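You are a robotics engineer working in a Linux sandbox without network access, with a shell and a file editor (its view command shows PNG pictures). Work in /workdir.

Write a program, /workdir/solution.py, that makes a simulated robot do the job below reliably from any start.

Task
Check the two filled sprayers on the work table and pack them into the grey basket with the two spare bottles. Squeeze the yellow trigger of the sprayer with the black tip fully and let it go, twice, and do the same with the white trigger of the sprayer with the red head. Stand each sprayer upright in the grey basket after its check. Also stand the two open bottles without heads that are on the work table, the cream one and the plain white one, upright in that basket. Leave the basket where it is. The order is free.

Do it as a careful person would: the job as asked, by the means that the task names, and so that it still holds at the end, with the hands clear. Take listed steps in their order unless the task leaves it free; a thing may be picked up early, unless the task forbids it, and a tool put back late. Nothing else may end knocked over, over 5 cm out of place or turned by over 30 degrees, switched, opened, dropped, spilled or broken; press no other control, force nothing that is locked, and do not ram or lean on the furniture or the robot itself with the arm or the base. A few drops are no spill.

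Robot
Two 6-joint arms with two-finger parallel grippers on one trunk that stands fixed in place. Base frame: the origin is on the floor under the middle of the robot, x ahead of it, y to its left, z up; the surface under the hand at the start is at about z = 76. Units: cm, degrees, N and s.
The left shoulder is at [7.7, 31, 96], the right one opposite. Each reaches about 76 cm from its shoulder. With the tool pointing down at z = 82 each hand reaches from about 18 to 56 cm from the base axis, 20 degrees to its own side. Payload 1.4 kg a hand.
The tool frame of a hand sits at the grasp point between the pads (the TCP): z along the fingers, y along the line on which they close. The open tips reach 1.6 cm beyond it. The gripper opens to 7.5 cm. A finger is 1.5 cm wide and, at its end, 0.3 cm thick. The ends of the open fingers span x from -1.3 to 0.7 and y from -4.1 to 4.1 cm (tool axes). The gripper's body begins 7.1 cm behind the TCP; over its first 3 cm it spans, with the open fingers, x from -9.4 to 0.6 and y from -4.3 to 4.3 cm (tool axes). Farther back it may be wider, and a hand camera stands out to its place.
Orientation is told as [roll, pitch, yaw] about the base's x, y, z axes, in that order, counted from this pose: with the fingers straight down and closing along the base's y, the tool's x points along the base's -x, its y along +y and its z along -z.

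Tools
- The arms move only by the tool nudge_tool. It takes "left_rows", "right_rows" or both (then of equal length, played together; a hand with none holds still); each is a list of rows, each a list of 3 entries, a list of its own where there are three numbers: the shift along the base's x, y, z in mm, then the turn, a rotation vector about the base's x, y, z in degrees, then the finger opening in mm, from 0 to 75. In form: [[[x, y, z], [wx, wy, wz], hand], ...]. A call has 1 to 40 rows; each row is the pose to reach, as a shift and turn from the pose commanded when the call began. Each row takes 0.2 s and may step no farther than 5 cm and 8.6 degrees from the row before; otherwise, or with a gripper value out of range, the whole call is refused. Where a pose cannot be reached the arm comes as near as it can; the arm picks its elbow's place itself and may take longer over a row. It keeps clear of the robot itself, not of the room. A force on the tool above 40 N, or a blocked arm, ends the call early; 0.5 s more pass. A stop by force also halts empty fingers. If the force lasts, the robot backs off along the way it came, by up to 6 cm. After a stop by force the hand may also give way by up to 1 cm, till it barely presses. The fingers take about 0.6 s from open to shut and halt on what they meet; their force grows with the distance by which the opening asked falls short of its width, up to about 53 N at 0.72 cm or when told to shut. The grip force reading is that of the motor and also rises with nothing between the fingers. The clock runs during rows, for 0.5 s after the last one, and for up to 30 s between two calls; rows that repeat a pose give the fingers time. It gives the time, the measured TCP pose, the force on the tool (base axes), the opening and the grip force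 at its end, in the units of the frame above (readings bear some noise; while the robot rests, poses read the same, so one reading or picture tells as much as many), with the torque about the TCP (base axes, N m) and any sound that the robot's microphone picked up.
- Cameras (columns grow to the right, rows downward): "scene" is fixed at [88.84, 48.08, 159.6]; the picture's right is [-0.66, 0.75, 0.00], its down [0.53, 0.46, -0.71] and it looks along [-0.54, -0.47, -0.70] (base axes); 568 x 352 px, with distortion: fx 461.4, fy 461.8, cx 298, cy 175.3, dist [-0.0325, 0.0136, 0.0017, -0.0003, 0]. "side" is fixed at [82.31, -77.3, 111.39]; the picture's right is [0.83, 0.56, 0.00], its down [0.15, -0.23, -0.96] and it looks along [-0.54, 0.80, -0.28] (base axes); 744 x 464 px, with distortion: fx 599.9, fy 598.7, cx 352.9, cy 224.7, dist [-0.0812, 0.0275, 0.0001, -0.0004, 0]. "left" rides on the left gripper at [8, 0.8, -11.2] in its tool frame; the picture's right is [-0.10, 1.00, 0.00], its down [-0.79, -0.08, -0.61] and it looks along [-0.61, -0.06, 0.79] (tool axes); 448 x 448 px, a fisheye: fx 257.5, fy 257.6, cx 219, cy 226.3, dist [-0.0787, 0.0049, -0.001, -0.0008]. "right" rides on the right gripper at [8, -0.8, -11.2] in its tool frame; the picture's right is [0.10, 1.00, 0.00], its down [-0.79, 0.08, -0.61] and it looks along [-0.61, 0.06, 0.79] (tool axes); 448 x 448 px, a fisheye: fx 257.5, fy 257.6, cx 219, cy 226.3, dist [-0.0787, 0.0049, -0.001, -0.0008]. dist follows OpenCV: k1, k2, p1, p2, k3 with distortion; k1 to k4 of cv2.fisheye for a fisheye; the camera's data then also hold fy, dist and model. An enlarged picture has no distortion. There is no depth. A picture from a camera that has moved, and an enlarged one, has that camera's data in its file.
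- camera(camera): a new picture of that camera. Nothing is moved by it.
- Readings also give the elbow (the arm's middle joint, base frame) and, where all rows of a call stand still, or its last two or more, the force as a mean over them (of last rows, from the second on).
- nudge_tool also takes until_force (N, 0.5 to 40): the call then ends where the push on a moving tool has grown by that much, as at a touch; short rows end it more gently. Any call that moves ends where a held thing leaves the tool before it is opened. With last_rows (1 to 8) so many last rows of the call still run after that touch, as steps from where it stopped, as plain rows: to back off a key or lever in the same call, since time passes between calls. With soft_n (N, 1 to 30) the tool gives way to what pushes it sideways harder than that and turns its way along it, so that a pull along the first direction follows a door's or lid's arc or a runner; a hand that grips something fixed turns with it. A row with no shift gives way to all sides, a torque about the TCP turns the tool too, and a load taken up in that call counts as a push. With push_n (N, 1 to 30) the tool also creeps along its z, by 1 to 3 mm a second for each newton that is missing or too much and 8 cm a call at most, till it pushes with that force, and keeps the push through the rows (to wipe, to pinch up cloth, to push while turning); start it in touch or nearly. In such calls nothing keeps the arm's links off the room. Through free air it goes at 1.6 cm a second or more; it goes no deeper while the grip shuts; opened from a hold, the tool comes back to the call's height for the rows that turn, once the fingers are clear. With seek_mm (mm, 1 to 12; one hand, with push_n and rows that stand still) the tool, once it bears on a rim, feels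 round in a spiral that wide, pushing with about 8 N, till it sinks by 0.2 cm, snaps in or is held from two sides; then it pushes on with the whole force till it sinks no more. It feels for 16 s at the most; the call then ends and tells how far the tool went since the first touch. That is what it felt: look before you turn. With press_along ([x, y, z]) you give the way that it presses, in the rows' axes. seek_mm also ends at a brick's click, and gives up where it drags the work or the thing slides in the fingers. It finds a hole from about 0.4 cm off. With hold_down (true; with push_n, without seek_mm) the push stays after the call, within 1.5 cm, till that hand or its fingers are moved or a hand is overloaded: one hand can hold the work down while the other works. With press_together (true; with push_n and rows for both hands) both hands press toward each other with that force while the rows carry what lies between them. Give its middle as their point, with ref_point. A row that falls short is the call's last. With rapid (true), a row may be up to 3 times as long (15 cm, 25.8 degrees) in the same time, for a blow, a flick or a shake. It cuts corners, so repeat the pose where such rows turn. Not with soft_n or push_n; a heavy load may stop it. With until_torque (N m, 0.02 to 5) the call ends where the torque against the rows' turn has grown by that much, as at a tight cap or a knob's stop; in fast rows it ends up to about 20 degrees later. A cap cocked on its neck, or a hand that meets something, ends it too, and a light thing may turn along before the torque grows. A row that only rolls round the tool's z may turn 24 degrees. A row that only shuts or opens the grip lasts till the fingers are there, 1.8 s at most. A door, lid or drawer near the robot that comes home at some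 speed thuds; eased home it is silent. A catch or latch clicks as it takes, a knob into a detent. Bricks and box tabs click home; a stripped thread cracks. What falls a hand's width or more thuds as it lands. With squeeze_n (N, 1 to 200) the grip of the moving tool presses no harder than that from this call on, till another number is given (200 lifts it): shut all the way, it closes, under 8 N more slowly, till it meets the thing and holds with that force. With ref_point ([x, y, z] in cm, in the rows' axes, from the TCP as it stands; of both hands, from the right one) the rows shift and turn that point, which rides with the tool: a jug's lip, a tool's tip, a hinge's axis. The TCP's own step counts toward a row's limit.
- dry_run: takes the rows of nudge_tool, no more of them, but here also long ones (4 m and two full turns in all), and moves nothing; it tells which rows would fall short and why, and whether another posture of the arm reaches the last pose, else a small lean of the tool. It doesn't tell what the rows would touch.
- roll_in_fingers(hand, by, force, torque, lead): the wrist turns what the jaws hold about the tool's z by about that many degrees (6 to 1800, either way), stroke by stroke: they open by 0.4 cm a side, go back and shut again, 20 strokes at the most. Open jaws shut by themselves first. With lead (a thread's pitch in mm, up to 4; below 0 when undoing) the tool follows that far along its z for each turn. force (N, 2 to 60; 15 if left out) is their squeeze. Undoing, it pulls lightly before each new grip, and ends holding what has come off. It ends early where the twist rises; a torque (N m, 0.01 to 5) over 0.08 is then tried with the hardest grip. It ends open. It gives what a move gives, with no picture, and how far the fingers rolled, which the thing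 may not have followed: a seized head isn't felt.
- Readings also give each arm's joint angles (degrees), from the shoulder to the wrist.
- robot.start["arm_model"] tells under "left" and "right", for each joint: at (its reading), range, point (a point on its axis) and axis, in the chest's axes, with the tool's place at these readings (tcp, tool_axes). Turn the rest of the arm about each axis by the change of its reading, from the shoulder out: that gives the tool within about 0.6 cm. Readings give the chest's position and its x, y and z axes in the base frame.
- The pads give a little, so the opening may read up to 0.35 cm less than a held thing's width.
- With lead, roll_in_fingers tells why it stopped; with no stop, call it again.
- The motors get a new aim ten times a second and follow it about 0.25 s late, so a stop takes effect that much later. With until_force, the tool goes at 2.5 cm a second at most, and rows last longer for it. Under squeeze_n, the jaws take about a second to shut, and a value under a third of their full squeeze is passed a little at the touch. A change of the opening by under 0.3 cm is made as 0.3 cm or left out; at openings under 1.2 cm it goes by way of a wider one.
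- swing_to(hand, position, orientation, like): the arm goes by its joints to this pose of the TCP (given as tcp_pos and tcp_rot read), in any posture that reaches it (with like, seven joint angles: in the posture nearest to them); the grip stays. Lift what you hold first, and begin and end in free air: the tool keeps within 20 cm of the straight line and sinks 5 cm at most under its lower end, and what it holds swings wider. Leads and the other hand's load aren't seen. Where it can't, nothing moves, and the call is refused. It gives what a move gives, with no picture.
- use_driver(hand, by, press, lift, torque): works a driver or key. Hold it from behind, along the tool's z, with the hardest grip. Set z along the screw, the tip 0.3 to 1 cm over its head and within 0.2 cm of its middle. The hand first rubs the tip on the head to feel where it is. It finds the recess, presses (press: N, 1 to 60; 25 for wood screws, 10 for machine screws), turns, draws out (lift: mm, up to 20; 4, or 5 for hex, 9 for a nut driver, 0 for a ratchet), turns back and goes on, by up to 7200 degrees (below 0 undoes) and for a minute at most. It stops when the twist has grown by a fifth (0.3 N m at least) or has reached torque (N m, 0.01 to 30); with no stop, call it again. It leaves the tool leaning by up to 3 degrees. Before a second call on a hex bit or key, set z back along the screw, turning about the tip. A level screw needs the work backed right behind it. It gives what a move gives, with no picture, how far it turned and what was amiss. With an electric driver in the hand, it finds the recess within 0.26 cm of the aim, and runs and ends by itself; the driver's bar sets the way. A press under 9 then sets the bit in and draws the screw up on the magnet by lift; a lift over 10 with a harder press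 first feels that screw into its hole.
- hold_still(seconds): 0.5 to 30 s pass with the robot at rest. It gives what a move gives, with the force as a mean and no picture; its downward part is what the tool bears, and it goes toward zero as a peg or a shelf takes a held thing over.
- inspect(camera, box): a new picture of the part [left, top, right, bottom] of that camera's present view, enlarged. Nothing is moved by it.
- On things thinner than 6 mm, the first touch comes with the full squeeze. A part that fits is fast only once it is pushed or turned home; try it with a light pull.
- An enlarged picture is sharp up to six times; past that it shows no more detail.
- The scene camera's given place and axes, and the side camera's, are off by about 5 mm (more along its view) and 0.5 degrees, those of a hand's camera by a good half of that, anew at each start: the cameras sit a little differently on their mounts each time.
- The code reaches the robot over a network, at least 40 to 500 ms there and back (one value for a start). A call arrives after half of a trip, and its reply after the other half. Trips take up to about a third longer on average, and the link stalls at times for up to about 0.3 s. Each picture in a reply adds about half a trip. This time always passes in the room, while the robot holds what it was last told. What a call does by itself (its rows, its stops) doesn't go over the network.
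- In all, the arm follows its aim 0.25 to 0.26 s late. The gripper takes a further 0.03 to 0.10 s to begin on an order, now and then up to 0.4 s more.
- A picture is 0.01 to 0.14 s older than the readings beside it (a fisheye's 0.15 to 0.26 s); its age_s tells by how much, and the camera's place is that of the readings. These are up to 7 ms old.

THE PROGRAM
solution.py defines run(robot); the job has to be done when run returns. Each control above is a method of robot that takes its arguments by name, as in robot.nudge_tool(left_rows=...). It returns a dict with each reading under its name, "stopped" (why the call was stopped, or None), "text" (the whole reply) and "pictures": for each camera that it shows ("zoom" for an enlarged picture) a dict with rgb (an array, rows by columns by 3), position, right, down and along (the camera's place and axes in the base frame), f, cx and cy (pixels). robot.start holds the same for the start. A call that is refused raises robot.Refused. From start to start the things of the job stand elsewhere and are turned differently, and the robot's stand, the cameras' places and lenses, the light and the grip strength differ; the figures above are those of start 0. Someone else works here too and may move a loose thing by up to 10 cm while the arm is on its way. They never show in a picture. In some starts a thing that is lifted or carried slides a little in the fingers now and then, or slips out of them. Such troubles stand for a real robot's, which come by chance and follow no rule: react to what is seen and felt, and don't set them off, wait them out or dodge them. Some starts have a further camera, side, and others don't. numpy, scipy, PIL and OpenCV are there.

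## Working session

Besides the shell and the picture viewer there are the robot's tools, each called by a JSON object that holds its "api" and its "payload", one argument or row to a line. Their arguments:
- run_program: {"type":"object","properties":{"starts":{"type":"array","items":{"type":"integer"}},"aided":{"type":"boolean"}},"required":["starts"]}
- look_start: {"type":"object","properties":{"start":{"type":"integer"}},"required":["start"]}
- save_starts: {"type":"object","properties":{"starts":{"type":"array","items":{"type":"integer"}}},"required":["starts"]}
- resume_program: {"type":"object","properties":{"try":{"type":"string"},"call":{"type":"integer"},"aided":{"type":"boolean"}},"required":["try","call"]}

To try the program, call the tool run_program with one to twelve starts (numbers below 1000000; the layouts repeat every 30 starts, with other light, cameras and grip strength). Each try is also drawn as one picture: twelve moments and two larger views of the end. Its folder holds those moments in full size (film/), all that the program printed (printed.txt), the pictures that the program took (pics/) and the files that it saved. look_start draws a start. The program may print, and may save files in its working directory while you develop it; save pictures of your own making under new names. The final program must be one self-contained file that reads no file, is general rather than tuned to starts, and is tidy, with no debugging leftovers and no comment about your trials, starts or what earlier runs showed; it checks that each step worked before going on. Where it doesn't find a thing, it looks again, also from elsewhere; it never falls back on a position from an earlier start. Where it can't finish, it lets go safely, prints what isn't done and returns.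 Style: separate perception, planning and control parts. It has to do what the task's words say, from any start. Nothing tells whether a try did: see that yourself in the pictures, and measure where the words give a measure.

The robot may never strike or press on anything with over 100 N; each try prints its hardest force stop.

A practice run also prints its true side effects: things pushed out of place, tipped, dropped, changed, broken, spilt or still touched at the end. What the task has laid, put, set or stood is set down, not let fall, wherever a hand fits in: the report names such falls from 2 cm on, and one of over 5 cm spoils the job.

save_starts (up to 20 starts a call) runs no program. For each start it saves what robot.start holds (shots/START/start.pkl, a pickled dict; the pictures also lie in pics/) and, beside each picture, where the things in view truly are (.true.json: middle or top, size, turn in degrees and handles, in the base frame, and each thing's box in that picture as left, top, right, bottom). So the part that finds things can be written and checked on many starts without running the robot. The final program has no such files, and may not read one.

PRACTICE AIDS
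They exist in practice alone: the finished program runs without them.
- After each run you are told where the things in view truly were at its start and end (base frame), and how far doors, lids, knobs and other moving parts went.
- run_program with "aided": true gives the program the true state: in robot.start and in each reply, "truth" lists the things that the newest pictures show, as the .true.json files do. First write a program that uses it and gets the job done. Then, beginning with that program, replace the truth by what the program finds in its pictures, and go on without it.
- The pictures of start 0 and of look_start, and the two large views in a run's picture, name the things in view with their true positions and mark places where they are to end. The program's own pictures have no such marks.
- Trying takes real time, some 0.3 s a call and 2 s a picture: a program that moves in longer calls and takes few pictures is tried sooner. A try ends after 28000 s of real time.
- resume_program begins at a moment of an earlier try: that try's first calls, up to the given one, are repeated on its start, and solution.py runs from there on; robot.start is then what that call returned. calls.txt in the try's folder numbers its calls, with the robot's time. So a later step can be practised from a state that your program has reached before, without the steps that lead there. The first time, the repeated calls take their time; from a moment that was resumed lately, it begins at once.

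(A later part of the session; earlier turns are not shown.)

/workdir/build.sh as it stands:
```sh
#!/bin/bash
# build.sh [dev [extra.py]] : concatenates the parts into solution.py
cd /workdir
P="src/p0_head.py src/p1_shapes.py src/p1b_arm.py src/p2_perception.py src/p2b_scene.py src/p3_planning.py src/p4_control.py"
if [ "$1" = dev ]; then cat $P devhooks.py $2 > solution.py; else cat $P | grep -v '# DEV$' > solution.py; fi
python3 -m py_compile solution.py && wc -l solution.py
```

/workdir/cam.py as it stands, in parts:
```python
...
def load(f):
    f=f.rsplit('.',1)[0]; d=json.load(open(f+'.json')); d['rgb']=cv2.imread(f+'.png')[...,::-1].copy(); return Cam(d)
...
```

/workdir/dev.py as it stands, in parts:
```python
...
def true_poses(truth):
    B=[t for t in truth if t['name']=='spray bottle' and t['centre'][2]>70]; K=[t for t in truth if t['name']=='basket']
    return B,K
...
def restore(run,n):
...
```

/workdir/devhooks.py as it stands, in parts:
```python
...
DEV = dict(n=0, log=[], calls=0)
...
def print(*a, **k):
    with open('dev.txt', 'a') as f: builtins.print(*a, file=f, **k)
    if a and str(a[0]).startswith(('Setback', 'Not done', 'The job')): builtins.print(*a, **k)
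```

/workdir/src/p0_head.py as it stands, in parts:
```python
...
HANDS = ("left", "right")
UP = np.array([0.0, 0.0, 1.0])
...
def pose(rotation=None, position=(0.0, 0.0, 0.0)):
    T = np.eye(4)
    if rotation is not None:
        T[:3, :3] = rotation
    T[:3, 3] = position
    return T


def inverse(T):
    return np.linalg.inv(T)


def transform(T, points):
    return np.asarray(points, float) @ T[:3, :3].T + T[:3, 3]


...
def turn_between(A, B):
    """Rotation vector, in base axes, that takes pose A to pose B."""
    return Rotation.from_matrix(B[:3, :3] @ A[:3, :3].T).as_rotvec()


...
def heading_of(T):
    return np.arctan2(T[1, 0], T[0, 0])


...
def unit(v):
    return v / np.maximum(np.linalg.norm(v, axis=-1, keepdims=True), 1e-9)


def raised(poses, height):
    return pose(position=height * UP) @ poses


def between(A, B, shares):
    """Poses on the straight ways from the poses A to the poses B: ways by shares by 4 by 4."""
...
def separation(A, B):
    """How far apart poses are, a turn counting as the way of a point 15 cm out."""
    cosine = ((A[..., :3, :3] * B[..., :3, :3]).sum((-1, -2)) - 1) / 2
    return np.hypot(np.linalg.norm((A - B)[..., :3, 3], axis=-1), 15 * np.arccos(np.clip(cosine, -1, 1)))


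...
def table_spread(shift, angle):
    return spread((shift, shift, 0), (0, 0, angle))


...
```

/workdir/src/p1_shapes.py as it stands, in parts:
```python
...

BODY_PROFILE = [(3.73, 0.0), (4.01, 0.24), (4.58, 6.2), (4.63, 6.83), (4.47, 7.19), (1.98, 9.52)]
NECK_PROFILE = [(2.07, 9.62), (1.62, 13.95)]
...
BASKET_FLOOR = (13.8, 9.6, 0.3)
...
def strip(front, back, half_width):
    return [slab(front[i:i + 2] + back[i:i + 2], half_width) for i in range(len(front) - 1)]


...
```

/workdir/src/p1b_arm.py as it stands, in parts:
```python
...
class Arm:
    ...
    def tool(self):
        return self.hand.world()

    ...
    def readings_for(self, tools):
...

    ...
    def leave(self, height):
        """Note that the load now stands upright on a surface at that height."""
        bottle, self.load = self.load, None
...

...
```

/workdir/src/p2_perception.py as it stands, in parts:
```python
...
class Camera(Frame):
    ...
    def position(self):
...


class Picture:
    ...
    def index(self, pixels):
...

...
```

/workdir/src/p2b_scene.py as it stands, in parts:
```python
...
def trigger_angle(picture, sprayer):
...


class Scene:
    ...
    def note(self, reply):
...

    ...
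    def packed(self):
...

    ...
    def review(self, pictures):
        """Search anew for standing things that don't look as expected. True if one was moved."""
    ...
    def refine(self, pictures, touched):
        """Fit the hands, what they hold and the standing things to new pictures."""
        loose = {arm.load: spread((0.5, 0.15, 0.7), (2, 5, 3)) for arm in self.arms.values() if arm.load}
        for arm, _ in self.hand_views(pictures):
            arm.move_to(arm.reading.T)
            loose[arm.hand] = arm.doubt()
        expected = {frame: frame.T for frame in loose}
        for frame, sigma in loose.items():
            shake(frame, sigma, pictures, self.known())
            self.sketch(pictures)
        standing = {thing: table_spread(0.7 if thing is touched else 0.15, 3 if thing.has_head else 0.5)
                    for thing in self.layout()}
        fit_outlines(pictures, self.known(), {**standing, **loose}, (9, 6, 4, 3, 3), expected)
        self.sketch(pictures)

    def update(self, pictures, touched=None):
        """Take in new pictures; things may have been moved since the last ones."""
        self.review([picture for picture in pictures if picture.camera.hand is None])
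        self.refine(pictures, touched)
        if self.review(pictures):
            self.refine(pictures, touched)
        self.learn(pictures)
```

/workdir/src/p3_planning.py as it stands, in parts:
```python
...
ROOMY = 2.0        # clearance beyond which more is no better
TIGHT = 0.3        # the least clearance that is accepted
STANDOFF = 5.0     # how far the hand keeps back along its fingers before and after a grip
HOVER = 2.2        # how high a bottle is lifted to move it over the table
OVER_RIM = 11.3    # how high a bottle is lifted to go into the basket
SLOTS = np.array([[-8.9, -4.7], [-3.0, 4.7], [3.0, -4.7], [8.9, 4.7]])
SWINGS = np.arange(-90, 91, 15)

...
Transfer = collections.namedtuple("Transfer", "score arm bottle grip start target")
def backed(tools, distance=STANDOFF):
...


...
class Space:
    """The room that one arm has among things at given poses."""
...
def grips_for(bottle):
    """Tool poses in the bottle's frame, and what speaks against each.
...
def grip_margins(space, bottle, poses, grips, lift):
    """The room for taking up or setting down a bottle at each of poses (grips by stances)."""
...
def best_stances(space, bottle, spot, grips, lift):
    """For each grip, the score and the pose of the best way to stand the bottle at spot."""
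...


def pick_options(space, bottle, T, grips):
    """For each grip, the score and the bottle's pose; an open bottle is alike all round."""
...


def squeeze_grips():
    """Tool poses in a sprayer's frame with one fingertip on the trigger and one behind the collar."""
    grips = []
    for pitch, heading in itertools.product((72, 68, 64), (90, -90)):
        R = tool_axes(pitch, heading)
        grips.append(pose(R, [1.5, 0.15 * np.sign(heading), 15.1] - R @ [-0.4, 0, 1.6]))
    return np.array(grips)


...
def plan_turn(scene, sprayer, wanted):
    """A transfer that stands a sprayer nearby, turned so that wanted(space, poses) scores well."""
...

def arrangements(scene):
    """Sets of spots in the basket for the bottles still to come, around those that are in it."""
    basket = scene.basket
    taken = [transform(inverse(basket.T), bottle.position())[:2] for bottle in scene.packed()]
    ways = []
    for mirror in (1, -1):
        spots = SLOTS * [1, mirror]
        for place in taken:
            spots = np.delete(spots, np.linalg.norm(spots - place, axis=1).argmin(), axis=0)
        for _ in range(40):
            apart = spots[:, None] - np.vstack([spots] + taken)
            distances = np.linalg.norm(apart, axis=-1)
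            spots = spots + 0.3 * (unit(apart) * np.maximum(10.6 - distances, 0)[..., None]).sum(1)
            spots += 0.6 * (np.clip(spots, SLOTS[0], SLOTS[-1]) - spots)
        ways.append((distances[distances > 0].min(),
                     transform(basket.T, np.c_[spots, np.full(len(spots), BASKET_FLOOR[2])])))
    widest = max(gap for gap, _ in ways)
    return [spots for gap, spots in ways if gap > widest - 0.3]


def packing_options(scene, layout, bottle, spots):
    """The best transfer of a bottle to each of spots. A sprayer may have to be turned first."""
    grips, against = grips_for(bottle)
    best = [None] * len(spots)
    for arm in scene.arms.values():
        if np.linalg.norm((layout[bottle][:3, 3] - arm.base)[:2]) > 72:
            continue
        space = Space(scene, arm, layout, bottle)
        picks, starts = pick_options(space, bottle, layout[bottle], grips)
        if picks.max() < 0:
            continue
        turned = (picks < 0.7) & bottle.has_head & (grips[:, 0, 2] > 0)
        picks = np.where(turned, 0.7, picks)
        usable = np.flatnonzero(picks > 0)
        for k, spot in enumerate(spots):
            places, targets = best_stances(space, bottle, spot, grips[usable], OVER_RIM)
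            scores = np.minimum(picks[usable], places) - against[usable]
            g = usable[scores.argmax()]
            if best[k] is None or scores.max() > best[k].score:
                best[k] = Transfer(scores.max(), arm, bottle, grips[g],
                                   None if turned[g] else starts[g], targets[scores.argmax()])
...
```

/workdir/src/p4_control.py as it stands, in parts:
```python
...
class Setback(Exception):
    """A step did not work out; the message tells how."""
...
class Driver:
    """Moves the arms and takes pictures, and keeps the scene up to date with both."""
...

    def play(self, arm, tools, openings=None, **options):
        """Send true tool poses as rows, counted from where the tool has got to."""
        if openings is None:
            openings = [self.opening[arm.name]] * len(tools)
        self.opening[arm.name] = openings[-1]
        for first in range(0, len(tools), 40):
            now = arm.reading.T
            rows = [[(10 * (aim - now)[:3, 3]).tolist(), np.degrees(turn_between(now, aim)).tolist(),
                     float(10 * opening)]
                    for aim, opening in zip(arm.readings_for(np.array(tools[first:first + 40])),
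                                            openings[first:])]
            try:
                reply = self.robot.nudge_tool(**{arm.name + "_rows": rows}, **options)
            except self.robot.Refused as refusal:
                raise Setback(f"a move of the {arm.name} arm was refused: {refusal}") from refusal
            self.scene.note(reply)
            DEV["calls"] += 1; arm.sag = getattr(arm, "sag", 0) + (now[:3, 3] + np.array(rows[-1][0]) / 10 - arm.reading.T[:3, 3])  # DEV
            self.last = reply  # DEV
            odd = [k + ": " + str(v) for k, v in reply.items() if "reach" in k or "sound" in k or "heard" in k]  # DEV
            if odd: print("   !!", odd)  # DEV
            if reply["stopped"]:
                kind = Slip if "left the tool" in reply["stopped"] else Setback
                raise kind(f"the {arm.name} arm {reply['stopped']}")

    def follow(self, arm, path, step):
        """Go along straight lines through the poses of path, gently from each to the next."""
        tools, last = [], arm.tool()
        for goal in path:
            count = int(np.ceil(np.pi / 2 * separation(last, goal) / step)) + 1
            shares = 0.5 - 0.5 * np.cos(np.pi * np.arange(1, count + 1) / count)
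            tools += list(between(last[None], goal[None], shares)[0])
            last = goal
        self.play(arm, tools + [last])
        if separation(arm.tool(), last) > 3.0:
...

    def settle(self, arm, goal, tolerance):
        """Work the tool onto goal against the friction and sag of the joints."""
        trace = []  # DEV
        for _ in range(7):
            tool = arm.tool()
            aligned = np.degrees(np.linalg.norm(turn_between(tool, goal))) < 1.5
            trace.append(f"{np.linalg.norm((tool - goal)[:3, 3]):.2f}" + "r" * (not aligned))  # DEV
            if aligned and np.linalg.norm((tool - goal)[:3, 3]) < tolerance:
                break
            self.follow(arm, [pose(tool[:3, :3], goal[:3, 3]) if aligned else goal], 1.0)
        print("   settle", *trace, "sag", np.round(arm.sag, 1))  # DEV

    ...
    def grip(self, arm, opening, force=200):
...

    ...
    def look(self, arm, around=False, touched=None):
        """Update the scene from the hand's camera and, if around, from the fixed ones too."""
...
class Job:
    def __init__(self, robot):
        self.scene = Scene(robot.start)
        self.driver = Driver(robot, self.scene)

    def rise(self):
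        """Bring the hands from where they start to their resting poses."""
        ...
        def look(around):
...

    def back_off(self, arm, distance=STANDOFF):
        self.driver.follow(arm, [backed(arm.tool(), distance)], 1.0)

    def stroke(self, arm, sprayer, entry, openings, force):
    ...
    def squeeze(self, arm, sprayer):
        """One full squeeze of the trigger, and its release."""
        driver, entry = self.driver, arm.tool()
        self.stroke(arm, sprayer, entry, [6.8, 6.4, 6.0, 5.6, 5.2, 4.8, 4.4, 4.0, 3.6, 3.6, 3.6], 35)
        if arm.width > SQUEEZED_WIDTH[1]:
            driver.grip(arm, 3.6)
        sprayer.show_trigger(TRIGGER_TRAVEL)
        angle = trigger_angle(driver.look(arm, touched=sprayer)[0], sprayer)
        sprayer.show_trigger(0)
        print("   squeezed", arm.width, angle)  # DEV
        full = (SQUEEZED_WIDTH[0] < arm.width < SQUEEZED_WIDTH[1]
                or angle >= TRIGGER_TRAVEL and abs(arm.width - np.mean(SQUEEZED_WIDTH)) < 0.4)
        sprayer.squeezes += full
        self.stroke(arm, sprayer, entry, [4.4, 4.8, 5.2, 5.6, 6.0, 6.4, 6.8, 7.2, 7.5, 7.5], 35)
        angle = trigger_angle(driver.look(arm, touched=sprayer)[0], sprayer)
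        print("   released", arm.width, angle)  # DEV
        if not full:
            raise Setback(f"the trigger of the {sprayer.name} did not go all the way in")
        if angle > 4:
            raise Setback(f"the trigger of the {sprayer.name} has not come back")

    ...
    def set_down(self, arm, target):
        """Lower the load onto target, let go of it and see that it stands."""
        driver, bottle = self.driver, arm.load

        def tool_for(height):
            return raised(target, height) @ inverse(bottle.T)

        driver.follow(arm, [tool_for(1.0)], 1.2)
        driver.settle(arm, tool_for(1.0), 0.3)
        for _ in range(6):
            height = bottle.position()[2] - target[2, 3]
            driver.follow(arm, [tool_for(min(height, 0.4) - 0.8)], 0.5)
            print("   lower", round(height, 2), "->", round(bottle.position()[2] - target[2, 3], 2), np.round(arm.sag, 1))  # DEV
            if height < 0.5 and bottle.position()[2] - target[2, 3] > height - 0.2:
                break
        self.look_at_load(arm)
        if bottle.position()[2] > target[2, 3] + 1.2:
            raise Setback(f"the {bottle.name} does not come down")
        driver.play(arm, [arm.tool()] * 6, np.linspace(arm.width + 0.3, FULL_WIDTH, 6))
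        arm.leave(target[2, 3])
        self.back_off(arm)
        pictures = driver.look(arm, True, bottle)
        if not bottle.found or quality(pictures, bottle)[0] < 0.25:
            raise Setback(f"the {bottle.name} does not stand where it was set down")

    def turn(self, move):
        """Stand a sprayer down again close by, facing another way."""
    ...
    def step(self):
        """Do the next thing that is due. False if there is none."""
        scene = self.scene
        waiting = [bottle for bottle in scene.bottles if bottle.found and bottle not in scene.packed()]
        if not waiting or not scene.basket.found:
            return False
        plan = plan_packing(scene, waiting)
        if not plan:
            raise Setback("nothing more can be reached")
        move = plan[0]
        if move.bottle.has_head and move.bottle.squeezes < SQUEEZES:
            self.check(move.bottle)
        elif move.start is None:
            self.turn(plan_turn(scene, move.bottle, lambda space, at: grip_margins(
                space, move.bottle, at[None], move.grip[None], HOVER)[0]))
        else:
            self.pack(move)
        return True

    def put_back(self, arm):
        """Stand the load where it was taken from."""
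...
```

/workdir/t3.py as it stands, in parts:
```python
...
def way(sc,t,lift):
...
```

```bash
cd /workdir && cat > t5.py <<'E'
from dev import *
import re
for run in sys.argv[1:]:
    log=open(run+'/dev.txt').read().split('\n')
    ns=[int(log[i-1].strip()[4:7]) for i,l in enumerate(log) if l.strip().startswith('squeezed')]
    print(run)
    for n in ns:
        out=[]
        for m in (n,n+1,n+2):
            try: sc,L=restore(run,m)
            except Exception: break
            s=sc.things[L['focus']]; arm=sc.arms[list(L['shots'])[0]] if list(L['shots'])[0] in HANDS else None
            B,K=true_poses(L['truth'])
            b=min(B,key=lambda b:np.hypot(*(s.position()[:2]-b['centre'][:2])))
            if m==n: c0=np.array(b['centre']); y0=b['yaw']
            if m<n+2:
                tip=transform(inverse(s.T)@arm.tool(),[-0.4,0,1.6])
                out.append(f"est-yaw err {(np.degrees(heading_of(s.T))-b['yaw'])%360-180:5.1f} moved {np.round(np.array(b['centre'])-c0,2)} dyaw {b['yaw']-y0} tilt {b['tilt']} tip {np.round(tip,2)}")
        print('  ',n,' | '.join(out))
E
python3 t5.py runs/014_start21 runs/014_start0 runs/014_start2 runs/014_start13 runs/014_start24
```

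```text
runs/014_start21
   20 est-yaw err  -1.6 moved [0. 0. 0.] dyaw 0.0 tilt 0 tip [ 0.92  0.09 15.1 ] | est-yaw err   1.2 moved [ 0.1  0.5 -0.1] dyaw -1.0 tilt 0 tip [ 1.42  0.22 15.05]
   22 est-yaw err  -1.0 moved [0. 0. 0.] dyaw 0.0 tilt 0 tip [ 0.91  0.04 15.14] | est-yaw err   1.9 moved [ 0.1  0.5 -0.1] dyaw -1.0 tilt 0 tip [ 1.24  0.23 15.01]
   36 est-yaw err   5.5 moved [0. 0. 0.] dyaw 0.0 tilt 0 tip [ 0.93 -0.19 15.22] | est-yaw err   3.6 moved [ 0.  -0.3 -0.1] dyaw 1.0 tilt 0 tip [ 1.38  0.03 15.01]
   38 est-yaw err  14.7 moved [0. 0. 0.] dyaw 0.0 tilt 0 tip [ 0.66 -0.1  14.95] | est-yaw err   7.5 moved [0.  0.8 0.2] dyaw 5.0 tilt 5 tip [ 0.77  0.04 14.88]
   45 est-yaw err   4.0 moved [0. 0. 0.] dyaw 0.0 tilt 0 tip [ 0.86 -0.48 15.39] | est-yaw err   1.7 moved [-0.1 -0.6 -0.1] dyaw 2.0 tilt 0 tip [ 1.31 -0.4  15.43]
runs/014_start0
   20 est-yaw err   2.3 moved [0. 0. 0.] dyaw 0.0 tilt 0 tip [ 0.91 -0.27 15.29] | est-yaw err  -0.6 moved [ 0.1 -0.6 -0.1] dyaw 2.0 tilt 0 tip [ 1.22 -0.28 15.45]
   22 est-yaw err   2.4 moved [0. 0. 0.] dyaw 0.0 tilt 1 tip [ 0.85 -0.06 15.09] | est-yaw err   0.4 moved [ 0.  -0.5 -0.1] dyaw 1.0 tilt 0 tip [ 1.33 -0.07 15.31]
   35 est-yaw err   0.8 moved [0. 0. 0.] dyaw 0.0 tilt 1 tip [ 0.75  0.37 15.24] | est-yaw err   4.4 moved [ 0.   0.4 -0.1] dyaw -1.0 tilt 0 tip [ 1.38  0.19 15.23]
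   37 est-yaw err   2.5 moved [0. 0. 0.] dyaw 0.0 tilt 0 tip [ 0.86  0.25 15.24] | est-yaw err   4.0 moved [-0.1  0.5 -0.1] dyaw 0.0 tilt 0 tip [ 1.33  0.05 15.24]
runs/014_start2
   34 est-yaw err   3.0 moved [0. 0. 0.] dyaw 0.0 tilt 0 tip [ 0.89 -0.32 15.19] | est-yaw err   2.1 moved [-0.2 -0.4 -0.1] dyaw 0.0 tilt 0 tip [ 1.25 -0.05 15.2 ]
   36 est-yaw err   4.2 moved [0. 0. 0.] dyaw 0.0 tilt 0 tip [ 0.99 -0.14 15.12] | est-yaw err   1.4 moved [-0.1 -0.4 -0.1] dyaw 2.0 tilt 0 tip [ 1.38  0.09 14.89]
   49 est-yaw err  -2.0 moved [0. 0. 0.] dyaw 0.0 tilt 0 tip [ 0.89  0.24 15.28] | est-yaw err  -0.6 moved [ 0.1  0.6 -0.1] dyaw 0.0 tilt 0 tip [ 1.18  0.18 15.21]
   51 est-yaw err  -1.2 moved [0. 0. 0.] dyaw 0.0 tilt 0 tip [ 0.98  0.2  15.29] | est-yaw err  -0.3 moved [ 0.   0.4 -0.1] dyaw 0.0 tilt 0 tip [ 1.37  0.17 15.3 ]
runs/014_start13
   20 est-yaw err   4.6 moved [0. 0. 0.] dyaw 0.0 tilt 0 tip [ 0.81 -0.16 15.25] | est-yaw err   3.2 moved [ 0.1 -0.5 -0.1] dyaw 1.0 tilt 0 tip [ 1.3  -0.08 15.15]
   22 est-yaw err   3.3 moved [0. 0. 0.] dyaw 0.0 tilt 0 tip [ 0.8  -0.01 15.1 ] | est-yaw err   2.0 moved [ 0.1 -0.3 -0.1] dyaw 1.0 tilt 0 tip [ 1.44 -0.15 15.06]
   43 est-yaw err  -0.9 moved [0. 0. 0.] dyaw 0.0 tilt 0 tip [ 1.1   0.05 15.19] | est-yaw err   0.6 moved [ 0.1  0.6 -0.1] dyaw 0.0 tilt 0 tip [ 1.22  0.2  15.11]
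   45 est-yaw err  -1.1 moved [0. 0. 0.] dyaw 0.0 tilt 0 tip [ 1.    0.16 15.15] | est-yaw err   0.4 moved [ 0.   0.5 -0.1] dyaw 0.0 tilt 0 tip [ 1.27  0.21 15.13]
runs/014_start24
   13 est-yaw err   4.8 moved [0. 0. 0.] dyaw 0.0 tilt 0 tip [ 0.91 -0.12 15.26] | est-yaw err   2.5 moved [ 0.1 -0.7 -0.1] dyaw 3.0 tilt 0 tip [ 1.24 -0.43 15.34]
   15 est-yaw err   3.9 moved [0. 0. 0.] dyaw 0.0 tilt 0 tip [ 0.84 -0.1  15.18] | est-yaw err   4.1 moved [ 0.2 -0.7 -0.1] dyaw 1.0 tilt 0 tip [ 1.13 -0.22 15.04]
   35 est-yaw err   0.9 moved [0. 0. 0.] dyaw 0.0 tilt 0 tip [ 0.82  0.06 15.08] | est-yaw err   1.6 moved [ 0.1  0.6 -0.1] dyaw 0.0 tilt 0 tip [ 1.02  0.09 14.97]
   37 est-yaw err  -4.7 moved [0. 0. 0.] dyaw 0.0 tilt 0 tip [ 0.94  0.15 15.11] | est-yaw err  -1.9 moved [ 0.   0.5 -0.1] dyaw -1.0 tilt 0 tip [ 1.12  0.08 15.11]
```

```bash
cd /workdir && python3 - <<'E'
import re
def sub(path, old, new, count=1):
    s=open(path).read(); assert s.count(old)>=1, (path, old); open(path,'w').write(s.replace(old,new,count))
# scene
sub('src/p2b_scene.py','''        standing = {thing: table_spread(0.7 if thing is touched else 0.15, 3 if thing.has_head else 0.5)
                    for thing in self.layout()}
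''','''        if len(pictures) > 1:
            standing = {thing: table_spread(0.7 if thing is touched else 0.15, 3 if thing.has_head else 0.5)
                        for thing in self.layout()}
        else:
            standing = {thing: table_spread(0.7 if thing is touched else 0.15, 0.3) for thing in self.layout()
                        if np.linalg.norm((thing.position() - pictures[0].camera.position())[:2]) < 22}
''')
sub('src/p2b_scene.py','''        """Take in new pictures; things may have been moved since the last ones."""
        self.review([picture for picture in pictures if picture.camera.hand is None])
        self.refine(pictures, touched)
        if self.review(pictures):
''','''        """Take in new pictures. With the fixed cameras, things that were moved are found again."""
        fixed = [picture for picture in pictures if picture.camera.hand is None]
        self.review(fixed)
        self.refine(pictures, touched)
        if fixed and self.review(pictures):
''')
# planning
sub('src/p3_planning.py','''SLOTS = np.array([[-8.9, -4.7], [-3.0, 4.7], [3.0, -4.7], [8.9, 4.7]])
''','''# Spots in the basket's frame: spread over its floor, and crowded to one end.
PATTERNS = np.array([[[-8.9, -4.8], [-3.0, 4.8], [3.0, -4.8], [8.9, 4.8]],
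                     [[-8.9, -4.8], [-4.6, 4.8], [1.7, -4.8], [6.0, 4.8]]])
''')
sub('src/p3_planning.py','''        grips.append(pose(R, [1.5, 0.15 * np.sign(heading), 15.1] - R @ [-0.4, 0, 1.6]))
''','''        square = pose(R, [1.5, 0.2 * np.sign(heading), 15.1] - R @ [-0.4, 0, 1.6])
        grips.append(pose(turn(UP * np.radians(4) * np.sign(heading))) @ square)
''')
s=open('src/p3_planning.py').read()
a=s.index('def arrangements(scene):')
s=s[:a]+'''def arrangements(scene):
    """Sets of spots in the basket for the bottles still to come, around those that are in it.

    Each set comes with the least gap that it leaves between bottles; the widest is first.
    """
    basket = scene.basket
    taken = [transform(inverse(basket.T), bottle.position())[:2] for bottle in scene.packed()]
    far_end = np.copysign(1, basket.T[0, 0])
    ways = []
    for pattern, mirror in itertools.product(PATTERNS, (1, -1)):
        spots = pattern * [far_end, mirror]
        for place in taken:
            spots = np.delete(spots, np.linalg.norm(spots - place, axis=1).argmin(), axis=0)
        for _ in range(40):
            apart = spots[:, None] - np.vstack([spots] + taken)
            distances = np.linalg.norm(apart, axis=-1)
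            spots = spots + 0.3 * (unit(apart) * np.maximum(10.5 - distances, 0)[..., None]).sum(1)
            spots += 0.6 * (np.clip(spots, PATTERNS[0, 0], PATTERNS[0, -1]) - spots)
        ways.append((distances[distances > 0].min() - BOTTLE_WIDTH,
                     transform(basket.T, np.c_[spots, np.full(len(spots), BASKET_FLOOR[2])])))
    return sorted(ways, key=lambda way: -way[0])


def packing_options(scene, layout, bottle, spots):
    """The best transfer of a bottle to each of spots. A sprayer may have to be turned first."""
    grips, against = grips_for(bottle)
    best = [None] * len(spots)
    for arm in scene.arms.values():
        if np.linalg.norm((layout[bottle][:3, 3] - arm.base)[:2]) > 72:
            continue
        space = Space(scene, arm, layout, bottle)
        picks, starts = pick_options(space, bottle, layout[bottle], grips)
        if picks.max() < 0:
            continue
        turned = (picks < 0.7) & bottle.has_head & (grips[:, 0, 2] > 0)
        picks = np.where(turned, ROOMY, picks)
        usable = np.flatnonzero(picks > 0)
        for k, spot in enumerate(spots):
            places, targets = best_stances(space, bottle, spot, grips[usable], OVER_RIM)
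            scores = np.minimum(picks[usable], places) - against[usable]
            i = np.argmax(np.where(turned[usable], scores / 2.5, scores))
            g = usable[i]
            option = Transfer(scores[i], arm, bottle, grips[g], None if turned[g] else starts[g], targets[i])
            if places[i] > TIGHT and (best[k] is None or merit([option]) > merit([best[k]])):
                best[k] = option
    return best


def merit(transfers):
    """How good a series of transfers is; its tightest step counts most, and turning a sprayer costs."""
    scores = [transfer.score for transfer in transfers]
    turns = sum(transfer.start is None for transfer in transfers)
    return min(scores) + 0.2 * (np.mean(scores) - ROOMY) - 0.6 * turns


def plan_packing(scene, bottles, breadth=5):
    """Transfers for as many of bottles as can be, in the order that leaves the most room."""
    def promise(plan):
        done, _, free = plan
        return merit(done) - 0.05 * max((np.linalg.norm(spot[:2] - [6, 0]) for spot in free), default=0)

    best, best_rank = [], (0, 0.0)
    for gap, spots in arrangements(scene):
        if best_rank >= (len(bottles), gap):
            break
        plans = [([], scene.layout(), list(spots))]
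        for _ in bottles:
            longer = [(done + [transfer], {**layout, bottle: transfer.target}, free[:k] + free[k + 1:])
                      for done, layout, free in plans for bottle in bottles
                      if all(transfer.bottle is not bottle for transfer in done)
                      for k, transfer in enumerate(packing_options(scene, layout, bottle, free)) if transfer]
            plans = sorted(longer, key=promise, reverse=True)[:breadth] or plans
        for done, _, _ in plans:
            if done and (len(done), merit(done) - max(1.6 - gap, 0)) > best_rank:
                best, best_rank = done, (len(done), merit(done) - max(1.6 - gap, 0))
    return best


def plan_place(scene, arm, planned):
    """The pose in the basket for the arm's load as it now hangs, near the planned one if it can be."""
    space = Space(scene, arm, scene.layout())
    options = []
    for gap, spots in arrangements(scene):
        for spot in spots:
            scores, targets = best_stances(space, arm.load, spot, inverse(arm.load.T)[None], OVER_RIM)
            if min(scores[0], gap) > 0:
                options.append((min(scores[0], gap) - np.linalg.norm(spot - planned[:3, 3]), targets[0]))
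    return max(options, key=lambda option: option[0])[1] if options else None
'''
open('src/p3_planning.py','w').write(s)
sub('src/p1_shapes.py','BODY_PROFILE = [','BOTTLE_WIDTH = 9.26\nBODY_PROFILE = [')
E
python3 t3.py 0 30
```

```text
0 37,-32 1.7p68 37,22 1.7p68 | B57 | rSt p75 1.5[2 2.9], rb p55 1.7[2 2.3], lSt p75 1.4[2 1.9], lb p35 1.9[2 2.8] 4s
1 37,-22 1.7p68 37,32 1.7p68 | B42 | lb p45 1.8[2 2.7], lSt p55 1.6[3 1.6], rb p35 1.9[2 3.1], lSt p25 1.6[2 2.5] 4s
2 32,-22 -0.5p68 (turn rSn p40 1.5[1 2.5] -15 +3) 32,32 -0.6p68 (turn lSt p25 1.5[1 3.8] -15 +3) | B35 | rb p35 1.8[2 2.7], lSt p40 1.7[3 2.4], lb p35 1.9[2 2.6], rSn p40 1.6[3 2.3] 4s
3 37,-27 1.8p68 37,27 1.8p68 | B55 | lb p55 1.7[3 2.4], rSt p65 1.5[3 2.8], rb p35 1.8[2 1.9], lSt p65 1.5[3 2.6] 4s
4 32,-27 -1.9p68 (turn rSt p10 1.4[1 3.5] 30 +0) 32,27 -1.9p68 (turn lSt p10 1.4[1 3.6] -15 +3) | B46 | lb p35 1.8[2 2.6], rSt p45 1.7[2 2.6], rb p35 1.9[2 2.6], lSt p35 1.6[2 3.5] 4s
5 32,-32 -0.6p68 (turn rSt p25 1.5[1 3.8] 30 +0) 32,22 -0.2p68 (turn lSn p40 1.5[1 4.8] 0 +3) | B44 | lb p35 1.9[2 2.5], rSt p40 1.8[2 2.8], rb p35 2.0[3 2.4], rSt p50 1.6[2 2.0] 4s
6 32,-27 -1.9p68 (turn rSt p10 1.4[1 3.6] 15 +3) 32,27 -1.9p68 (turn lSt p10 1.4[1 3.6] -15 +3) | B51 | lb p45 1.8[2 2.3], rb p45 1.8[2 3.2], lSt p35 1.6[2 2.5], rSt p35 1.6[2 3.6] 3s
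7 37,-32 1.7p68 37,22 1.7p68 | B52 | rb p35 1.7[2 2.2], rSt p60 1.6[2 2.7], lb p45 1.8[2 2.8], rSt p25 1.6[3 2.8] 4s
8 37,-27 1.8p68 37,27 1.8p68 | B43 | rb p25 1.8[2 2.8], rSt p65 1.5[2 2.8], lb p35 1.9[2 2.9], lSt p65 1.5[3 1.3] 4s
9 32,-32 -0.6p68 (turn rSt p25 1.5[1 2.7] 15 +3) 32,22 -0.5p68 (turn lSn p40 1.5[1 4.4] 15 +3) | B38 | rSt p40 1.7[2 2.7], lb p35 1.9[2 2.6], rb p35 2.0[2 2.9], lSn p40 1.6[2 2.6] 4s
10 32,-32 -0.6p68 (turn rSt p25 1.5[1 3.8] 15 +3) 32,22 -0.5p68 (turn lSn p40 1.5[1 4.4] 15 +3) | B44 | rSt p50 1.7[2 3.0], rb p35 1.9[2 2.8], lb p35 1.8[2 2.9], lSn p40 1.6[2 2.7] 4s
11 37,-27 1.8p68 37,27 1.8p68 | B52 | lb p45 1.8[3 2.6], lSt p65 1.5[2 2.4], rb p45 1.8[5 2.7], rSt p65 1.5[2 2.6] 4s
12 42,-27 2.0p72 42,27 2.0p72 | B57 | rb p55 1.7[2 2.1], lSt p75 1.4[3 2.6], rSt p75 1.4[2 2.8], lb p45 1.8[3 2.3] 3s
13 42,-27 2.0p72 42,27 2.0p72 | B54 | lb p55 1.7[2 2.4], rSt p75 1.4[2 2.7], rb p45 1.8[4 2.0], rSt p40 1.9* 5s
14 37,-27 1.8p68 37,27 1.8p68 | B58 | rb p65 1.6[2 2.4], lSt p65 1.5[2 2.6], rSt p65 1.5[2 2.8], lb p35 1.8[2 3.0] 3s
15 37,-22 1.7p68 37,32 1.7p68 | B51 | lb p45 1.8[2 3.0], rb p35 1.8[2 1.9], rSt p75 1.4[2 1.9], lSt p55 1.6[2 2.9] 4s
16 37,-22 1.7p68 37,32 1.7p68 | B57 | lb p55 1.7[3 1.5], lSt p70 1.5[2 2.4], lb p35 1.8[3 2.9], rSt p75 1.4[2 1.9] 3s
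17 37,-27 1.8p68 37,27 1.8p68 | B42 | rb p35 1.8[2 2.2], lb p35 1.8[2 3.0], lSt p65 1.5[2 2.7], rSt p65 1.5[2 2.8] 4s
18 37,-27 1.8p68 37,27 1.8p68 | B52 | lb p45 1.7[2 2.4], lSt p65 1.5[2 2.7], rSt p65 1.5[3 2.6], rb p35 1.9[2 2.8] 3s
19 32,-27 -1.9p68 (turn rSt p10 1.4[1 3.6] 15 +3) 32,27 -1.9p68 (turn lSt p10 1.4[1 3.6] -15 +3) | B52 | rb p45 1.8[3 2.1], rSt p60 1.6[2 2.5], rSt p35 1.6[2 2.6], lb p35 1.9[2 2.7] 3s
20 37,-27 1.8p68 37,27 1.8p68 | B55 | rSt p65 1.5[2 2.8], lb p55 1.7[2 3.0], rb p35 1.8[2 1.9], lSt p65 1.5[2 2.0] 3s
21 42,-22 2.0p72 42,32 1.9p72 | B62 | lSt p75 1.2[2 1.6], lb p65 1.5[3 2.8], rb p55 1.7[2 3.0], lSt p55 1.8* 3s
22 32,-22 -0.5p68 (turn rSn p40 1.5[1 4.4] -15 +3) 32,32 -0.6p68 (turn lSt p25 1.5[1 3.8] -15 +3) | B40 | rb p45 1.8[2 3.1], lSt p40 1.7[2 2.7], lb p35 1.9[2 2.7], rSn p40 1.6[2 2.7] 4s
23 37,-27 1.8p68 37,27 1.8p68 | B47 | rb p45 1.8[2 3.4], lb p45 1.8[2 1.9], lSt p65 1.5[2 2.8], rSt p65 1.5[3 2.1] 4s
24 42,-27 2.0p72 42,27 2.0p72 | B48 | rb p45 1.7[2 2.6], rSt p75 1.4[3 2.6], lb p35 1.8[3 2.3], rSt p40 2.0* 6s
25 32,-27 -1.9p68 (turn rSt p10 1.4[1 3.6] 15 +3) 32,27 -1.9p68 (turn lSt p10 1.4[1 3.6] -15 +3) | B40 | rb p35 1.9[3 2.4], lSt p35 1.6[2 3.3], lb p35 1.9[4 2.2], rSt p35 1.6[3 2.7] 4s
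26 37,-27 1.8p68 37,27 1.8p68 | B54 | lb p65 1.6[2 2.7], lSt p65 1.5[2 2.8], rb p35 1.8[2 2.9], rSt p65 1.5[2 2.8] 3s
27 37,-32 1.7p68 37,22 1.7p68 | B45 | rSt p55 1.6[2 2.9], lb p45 1.8[2 3.6], rb p35 1.8[2 2.7], rSt p25 1.6[4 2.0] 4s
28 32,-27 -1.9p68 (turn rSt p10 1.4[1 3.3] 15 +3) 32,27 -1.9p68 (turn lSt p10 1.4[1 3.6] -15 +3) | B35 | lb p35 1.8[2 2.8], rSt p35 1.6[3 2.8], rb p35 2.0[2 2.5], lSt p35 1.6[2 2.6] 4s
29 32,-27 -1.9p68 (turn rSt p10 1.4[1 3.6] 15 +3) 32,27 -1.9p68 (turn lSt p10 1.4[1 3.6] -15 +3) | B47 | lb p45 1.8[2 2.8], rb p35 1.9[2 3.0], lSt p35 1.6[2 3.1], rSt p35 1.6[2 3.3] 4s
```

```bash
cd /workdir && cat > ed.py <<'E'
def sub(path, old, new, count=1):
    path='/workdir/src/'+path if '/' not in path else path
    s=open(path).read(); assert s.count(old)>=1, (path, old); open(path,'w').write(s.replace(old,new,count))
def span(path, start, end, new):
    path='/workdir/src/'+path if '/' not in path else path
    s=open(path).read(); a=s.index(start); b=s.index(end,a) if end else len(s); open(path,'w').write(s[:a]+new+s[b:])
E
python3 - <<'E'
from ed import *
C='p4_control.py'
span(C,'    def play(self','    def settle(','''    def play(self, arm, tools, openings=None, **options):
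        """Send true tool poses as rows, counted from where the tool has got to."""
        if openings is None:
            openings = [self.opening[arm.name]] * len(tools)
        self.opening[arm.name] = openings[-1]
        now = arm.reading.T
        rows = [[(10 * (aim - now)[:3, 3]).tolist(), np.degrees(turn_between(now, aim)).tolist(),
                 float(10 * opening)] for aim, opening in zip(arm.readings_for(np.array(tools)), openings)]
        try:
            reply = self.robot.nudge_tool(**{arm.name + "_rows": rows}, **options)
        except self.robot.Refused as refusal:
            raise Setback(f"a move of the {arm.name} arm was refused: {refusal}") from refusal
        self.scene.note(reply)
        DEV["calls"] += 1; arm.sag = getattr(arm, "sag", 0) + (now[:3, 3] + np.array(rows[-1][0]) / 10 - arm.reading.T[:3, 3])  # DEV
        self.last = reply  # DEV
        odd = [k + ": " + str(v) for k, v in reply.items() if "reach" in k or "sound" in k or "heard" in k]  # DEV
        if odd: print("   !!", odd)  # DEV
        if reply["stopped"]:
            kind = Slip if "left the tool" in reply["stopped"] else Setback
            raise kind(f"the {arm.name} arm {reply['stopped']}")

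    def follow(self, arm, path, step):
        """Go along straight lines through the poses of path, by about step a row, easing in and out."""
        for goal in path:
            pieces = int(separation(arm.tool(), goal) / (22 * step)) + 1
            for end in between(arm.tool()[None], goal[None], np.arange(1, pieces + 1) / pieces)[0]:
                count = min(int(np.pi / 2 * separation(arm.tool(), end) / step) + 2, 39)
                shares = 0.5 - 0.5 * np.cos(np.pi * np.arange(1, count + 1) / count)
                self.play(arm, [*between(arm.tool()[None], end[None], shares)[0], end])
                if separation(arm.tool(), end) > 5.0:
                    raise Setback(f"the {arm.name} arm did not get where it was sent")

''')
sub(C,'''    def back_off(self, arm, distance=STANDOFF):
        self.driver.follow(arm, [backed(arm.tool(), distance)], 1.0)
''','''    def back_off(self, arm, distance=STANDOFF, rise=0.0):
        self.driver.follow(arm, [raised(backed(arm.tool(), distance), rise)], 1.0)
''')
sub(C,'''        angle = trigger_angle(driver.look(arm, touched=sprayer)[0], sprayer)
        print("   released"''','''        angle = trigger_angle(driver.look(arm, True, sprayer)[0], sprayer)
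        print("   released"''')
sub(C,'''        arm.leave(target[2, 3])
        self.back_off(arm)
''','''        arm.leave(target[2, 3])
        self.back_off(arm, rise=1.0)
''')
sub(C,'''        elif move.start is None:
            self.turn(plan_turn(scene, move.bottle, lambda space, at: grip_margins(
                space, move.bottle, at[None], move.grip[None], HOVER)[0]))
''','''        elif move.start is None:
            turning = plan_turn(scene, move.bottle, lambda _, at: grip_margins(
                Space(scene, move.arm, scene.layout(), move.bottle), move.bottle, at[None],
                move.grip[None], HOVER)[0])
            if turning is None or turning.score < 0:
                raise Setback(f"the {move.bottle.name} cannot be turned for packing")
            self.turn(turning)
''')
sub(C,'''        self.driver = Driver(robot, self.scene)
''','''        self.driver = Driver(robot, self.scene)
        self.origin = None   # where the bottle that was last picked up stood
''')
E
./build.sh dev
```

```text
1835 solution.py
```

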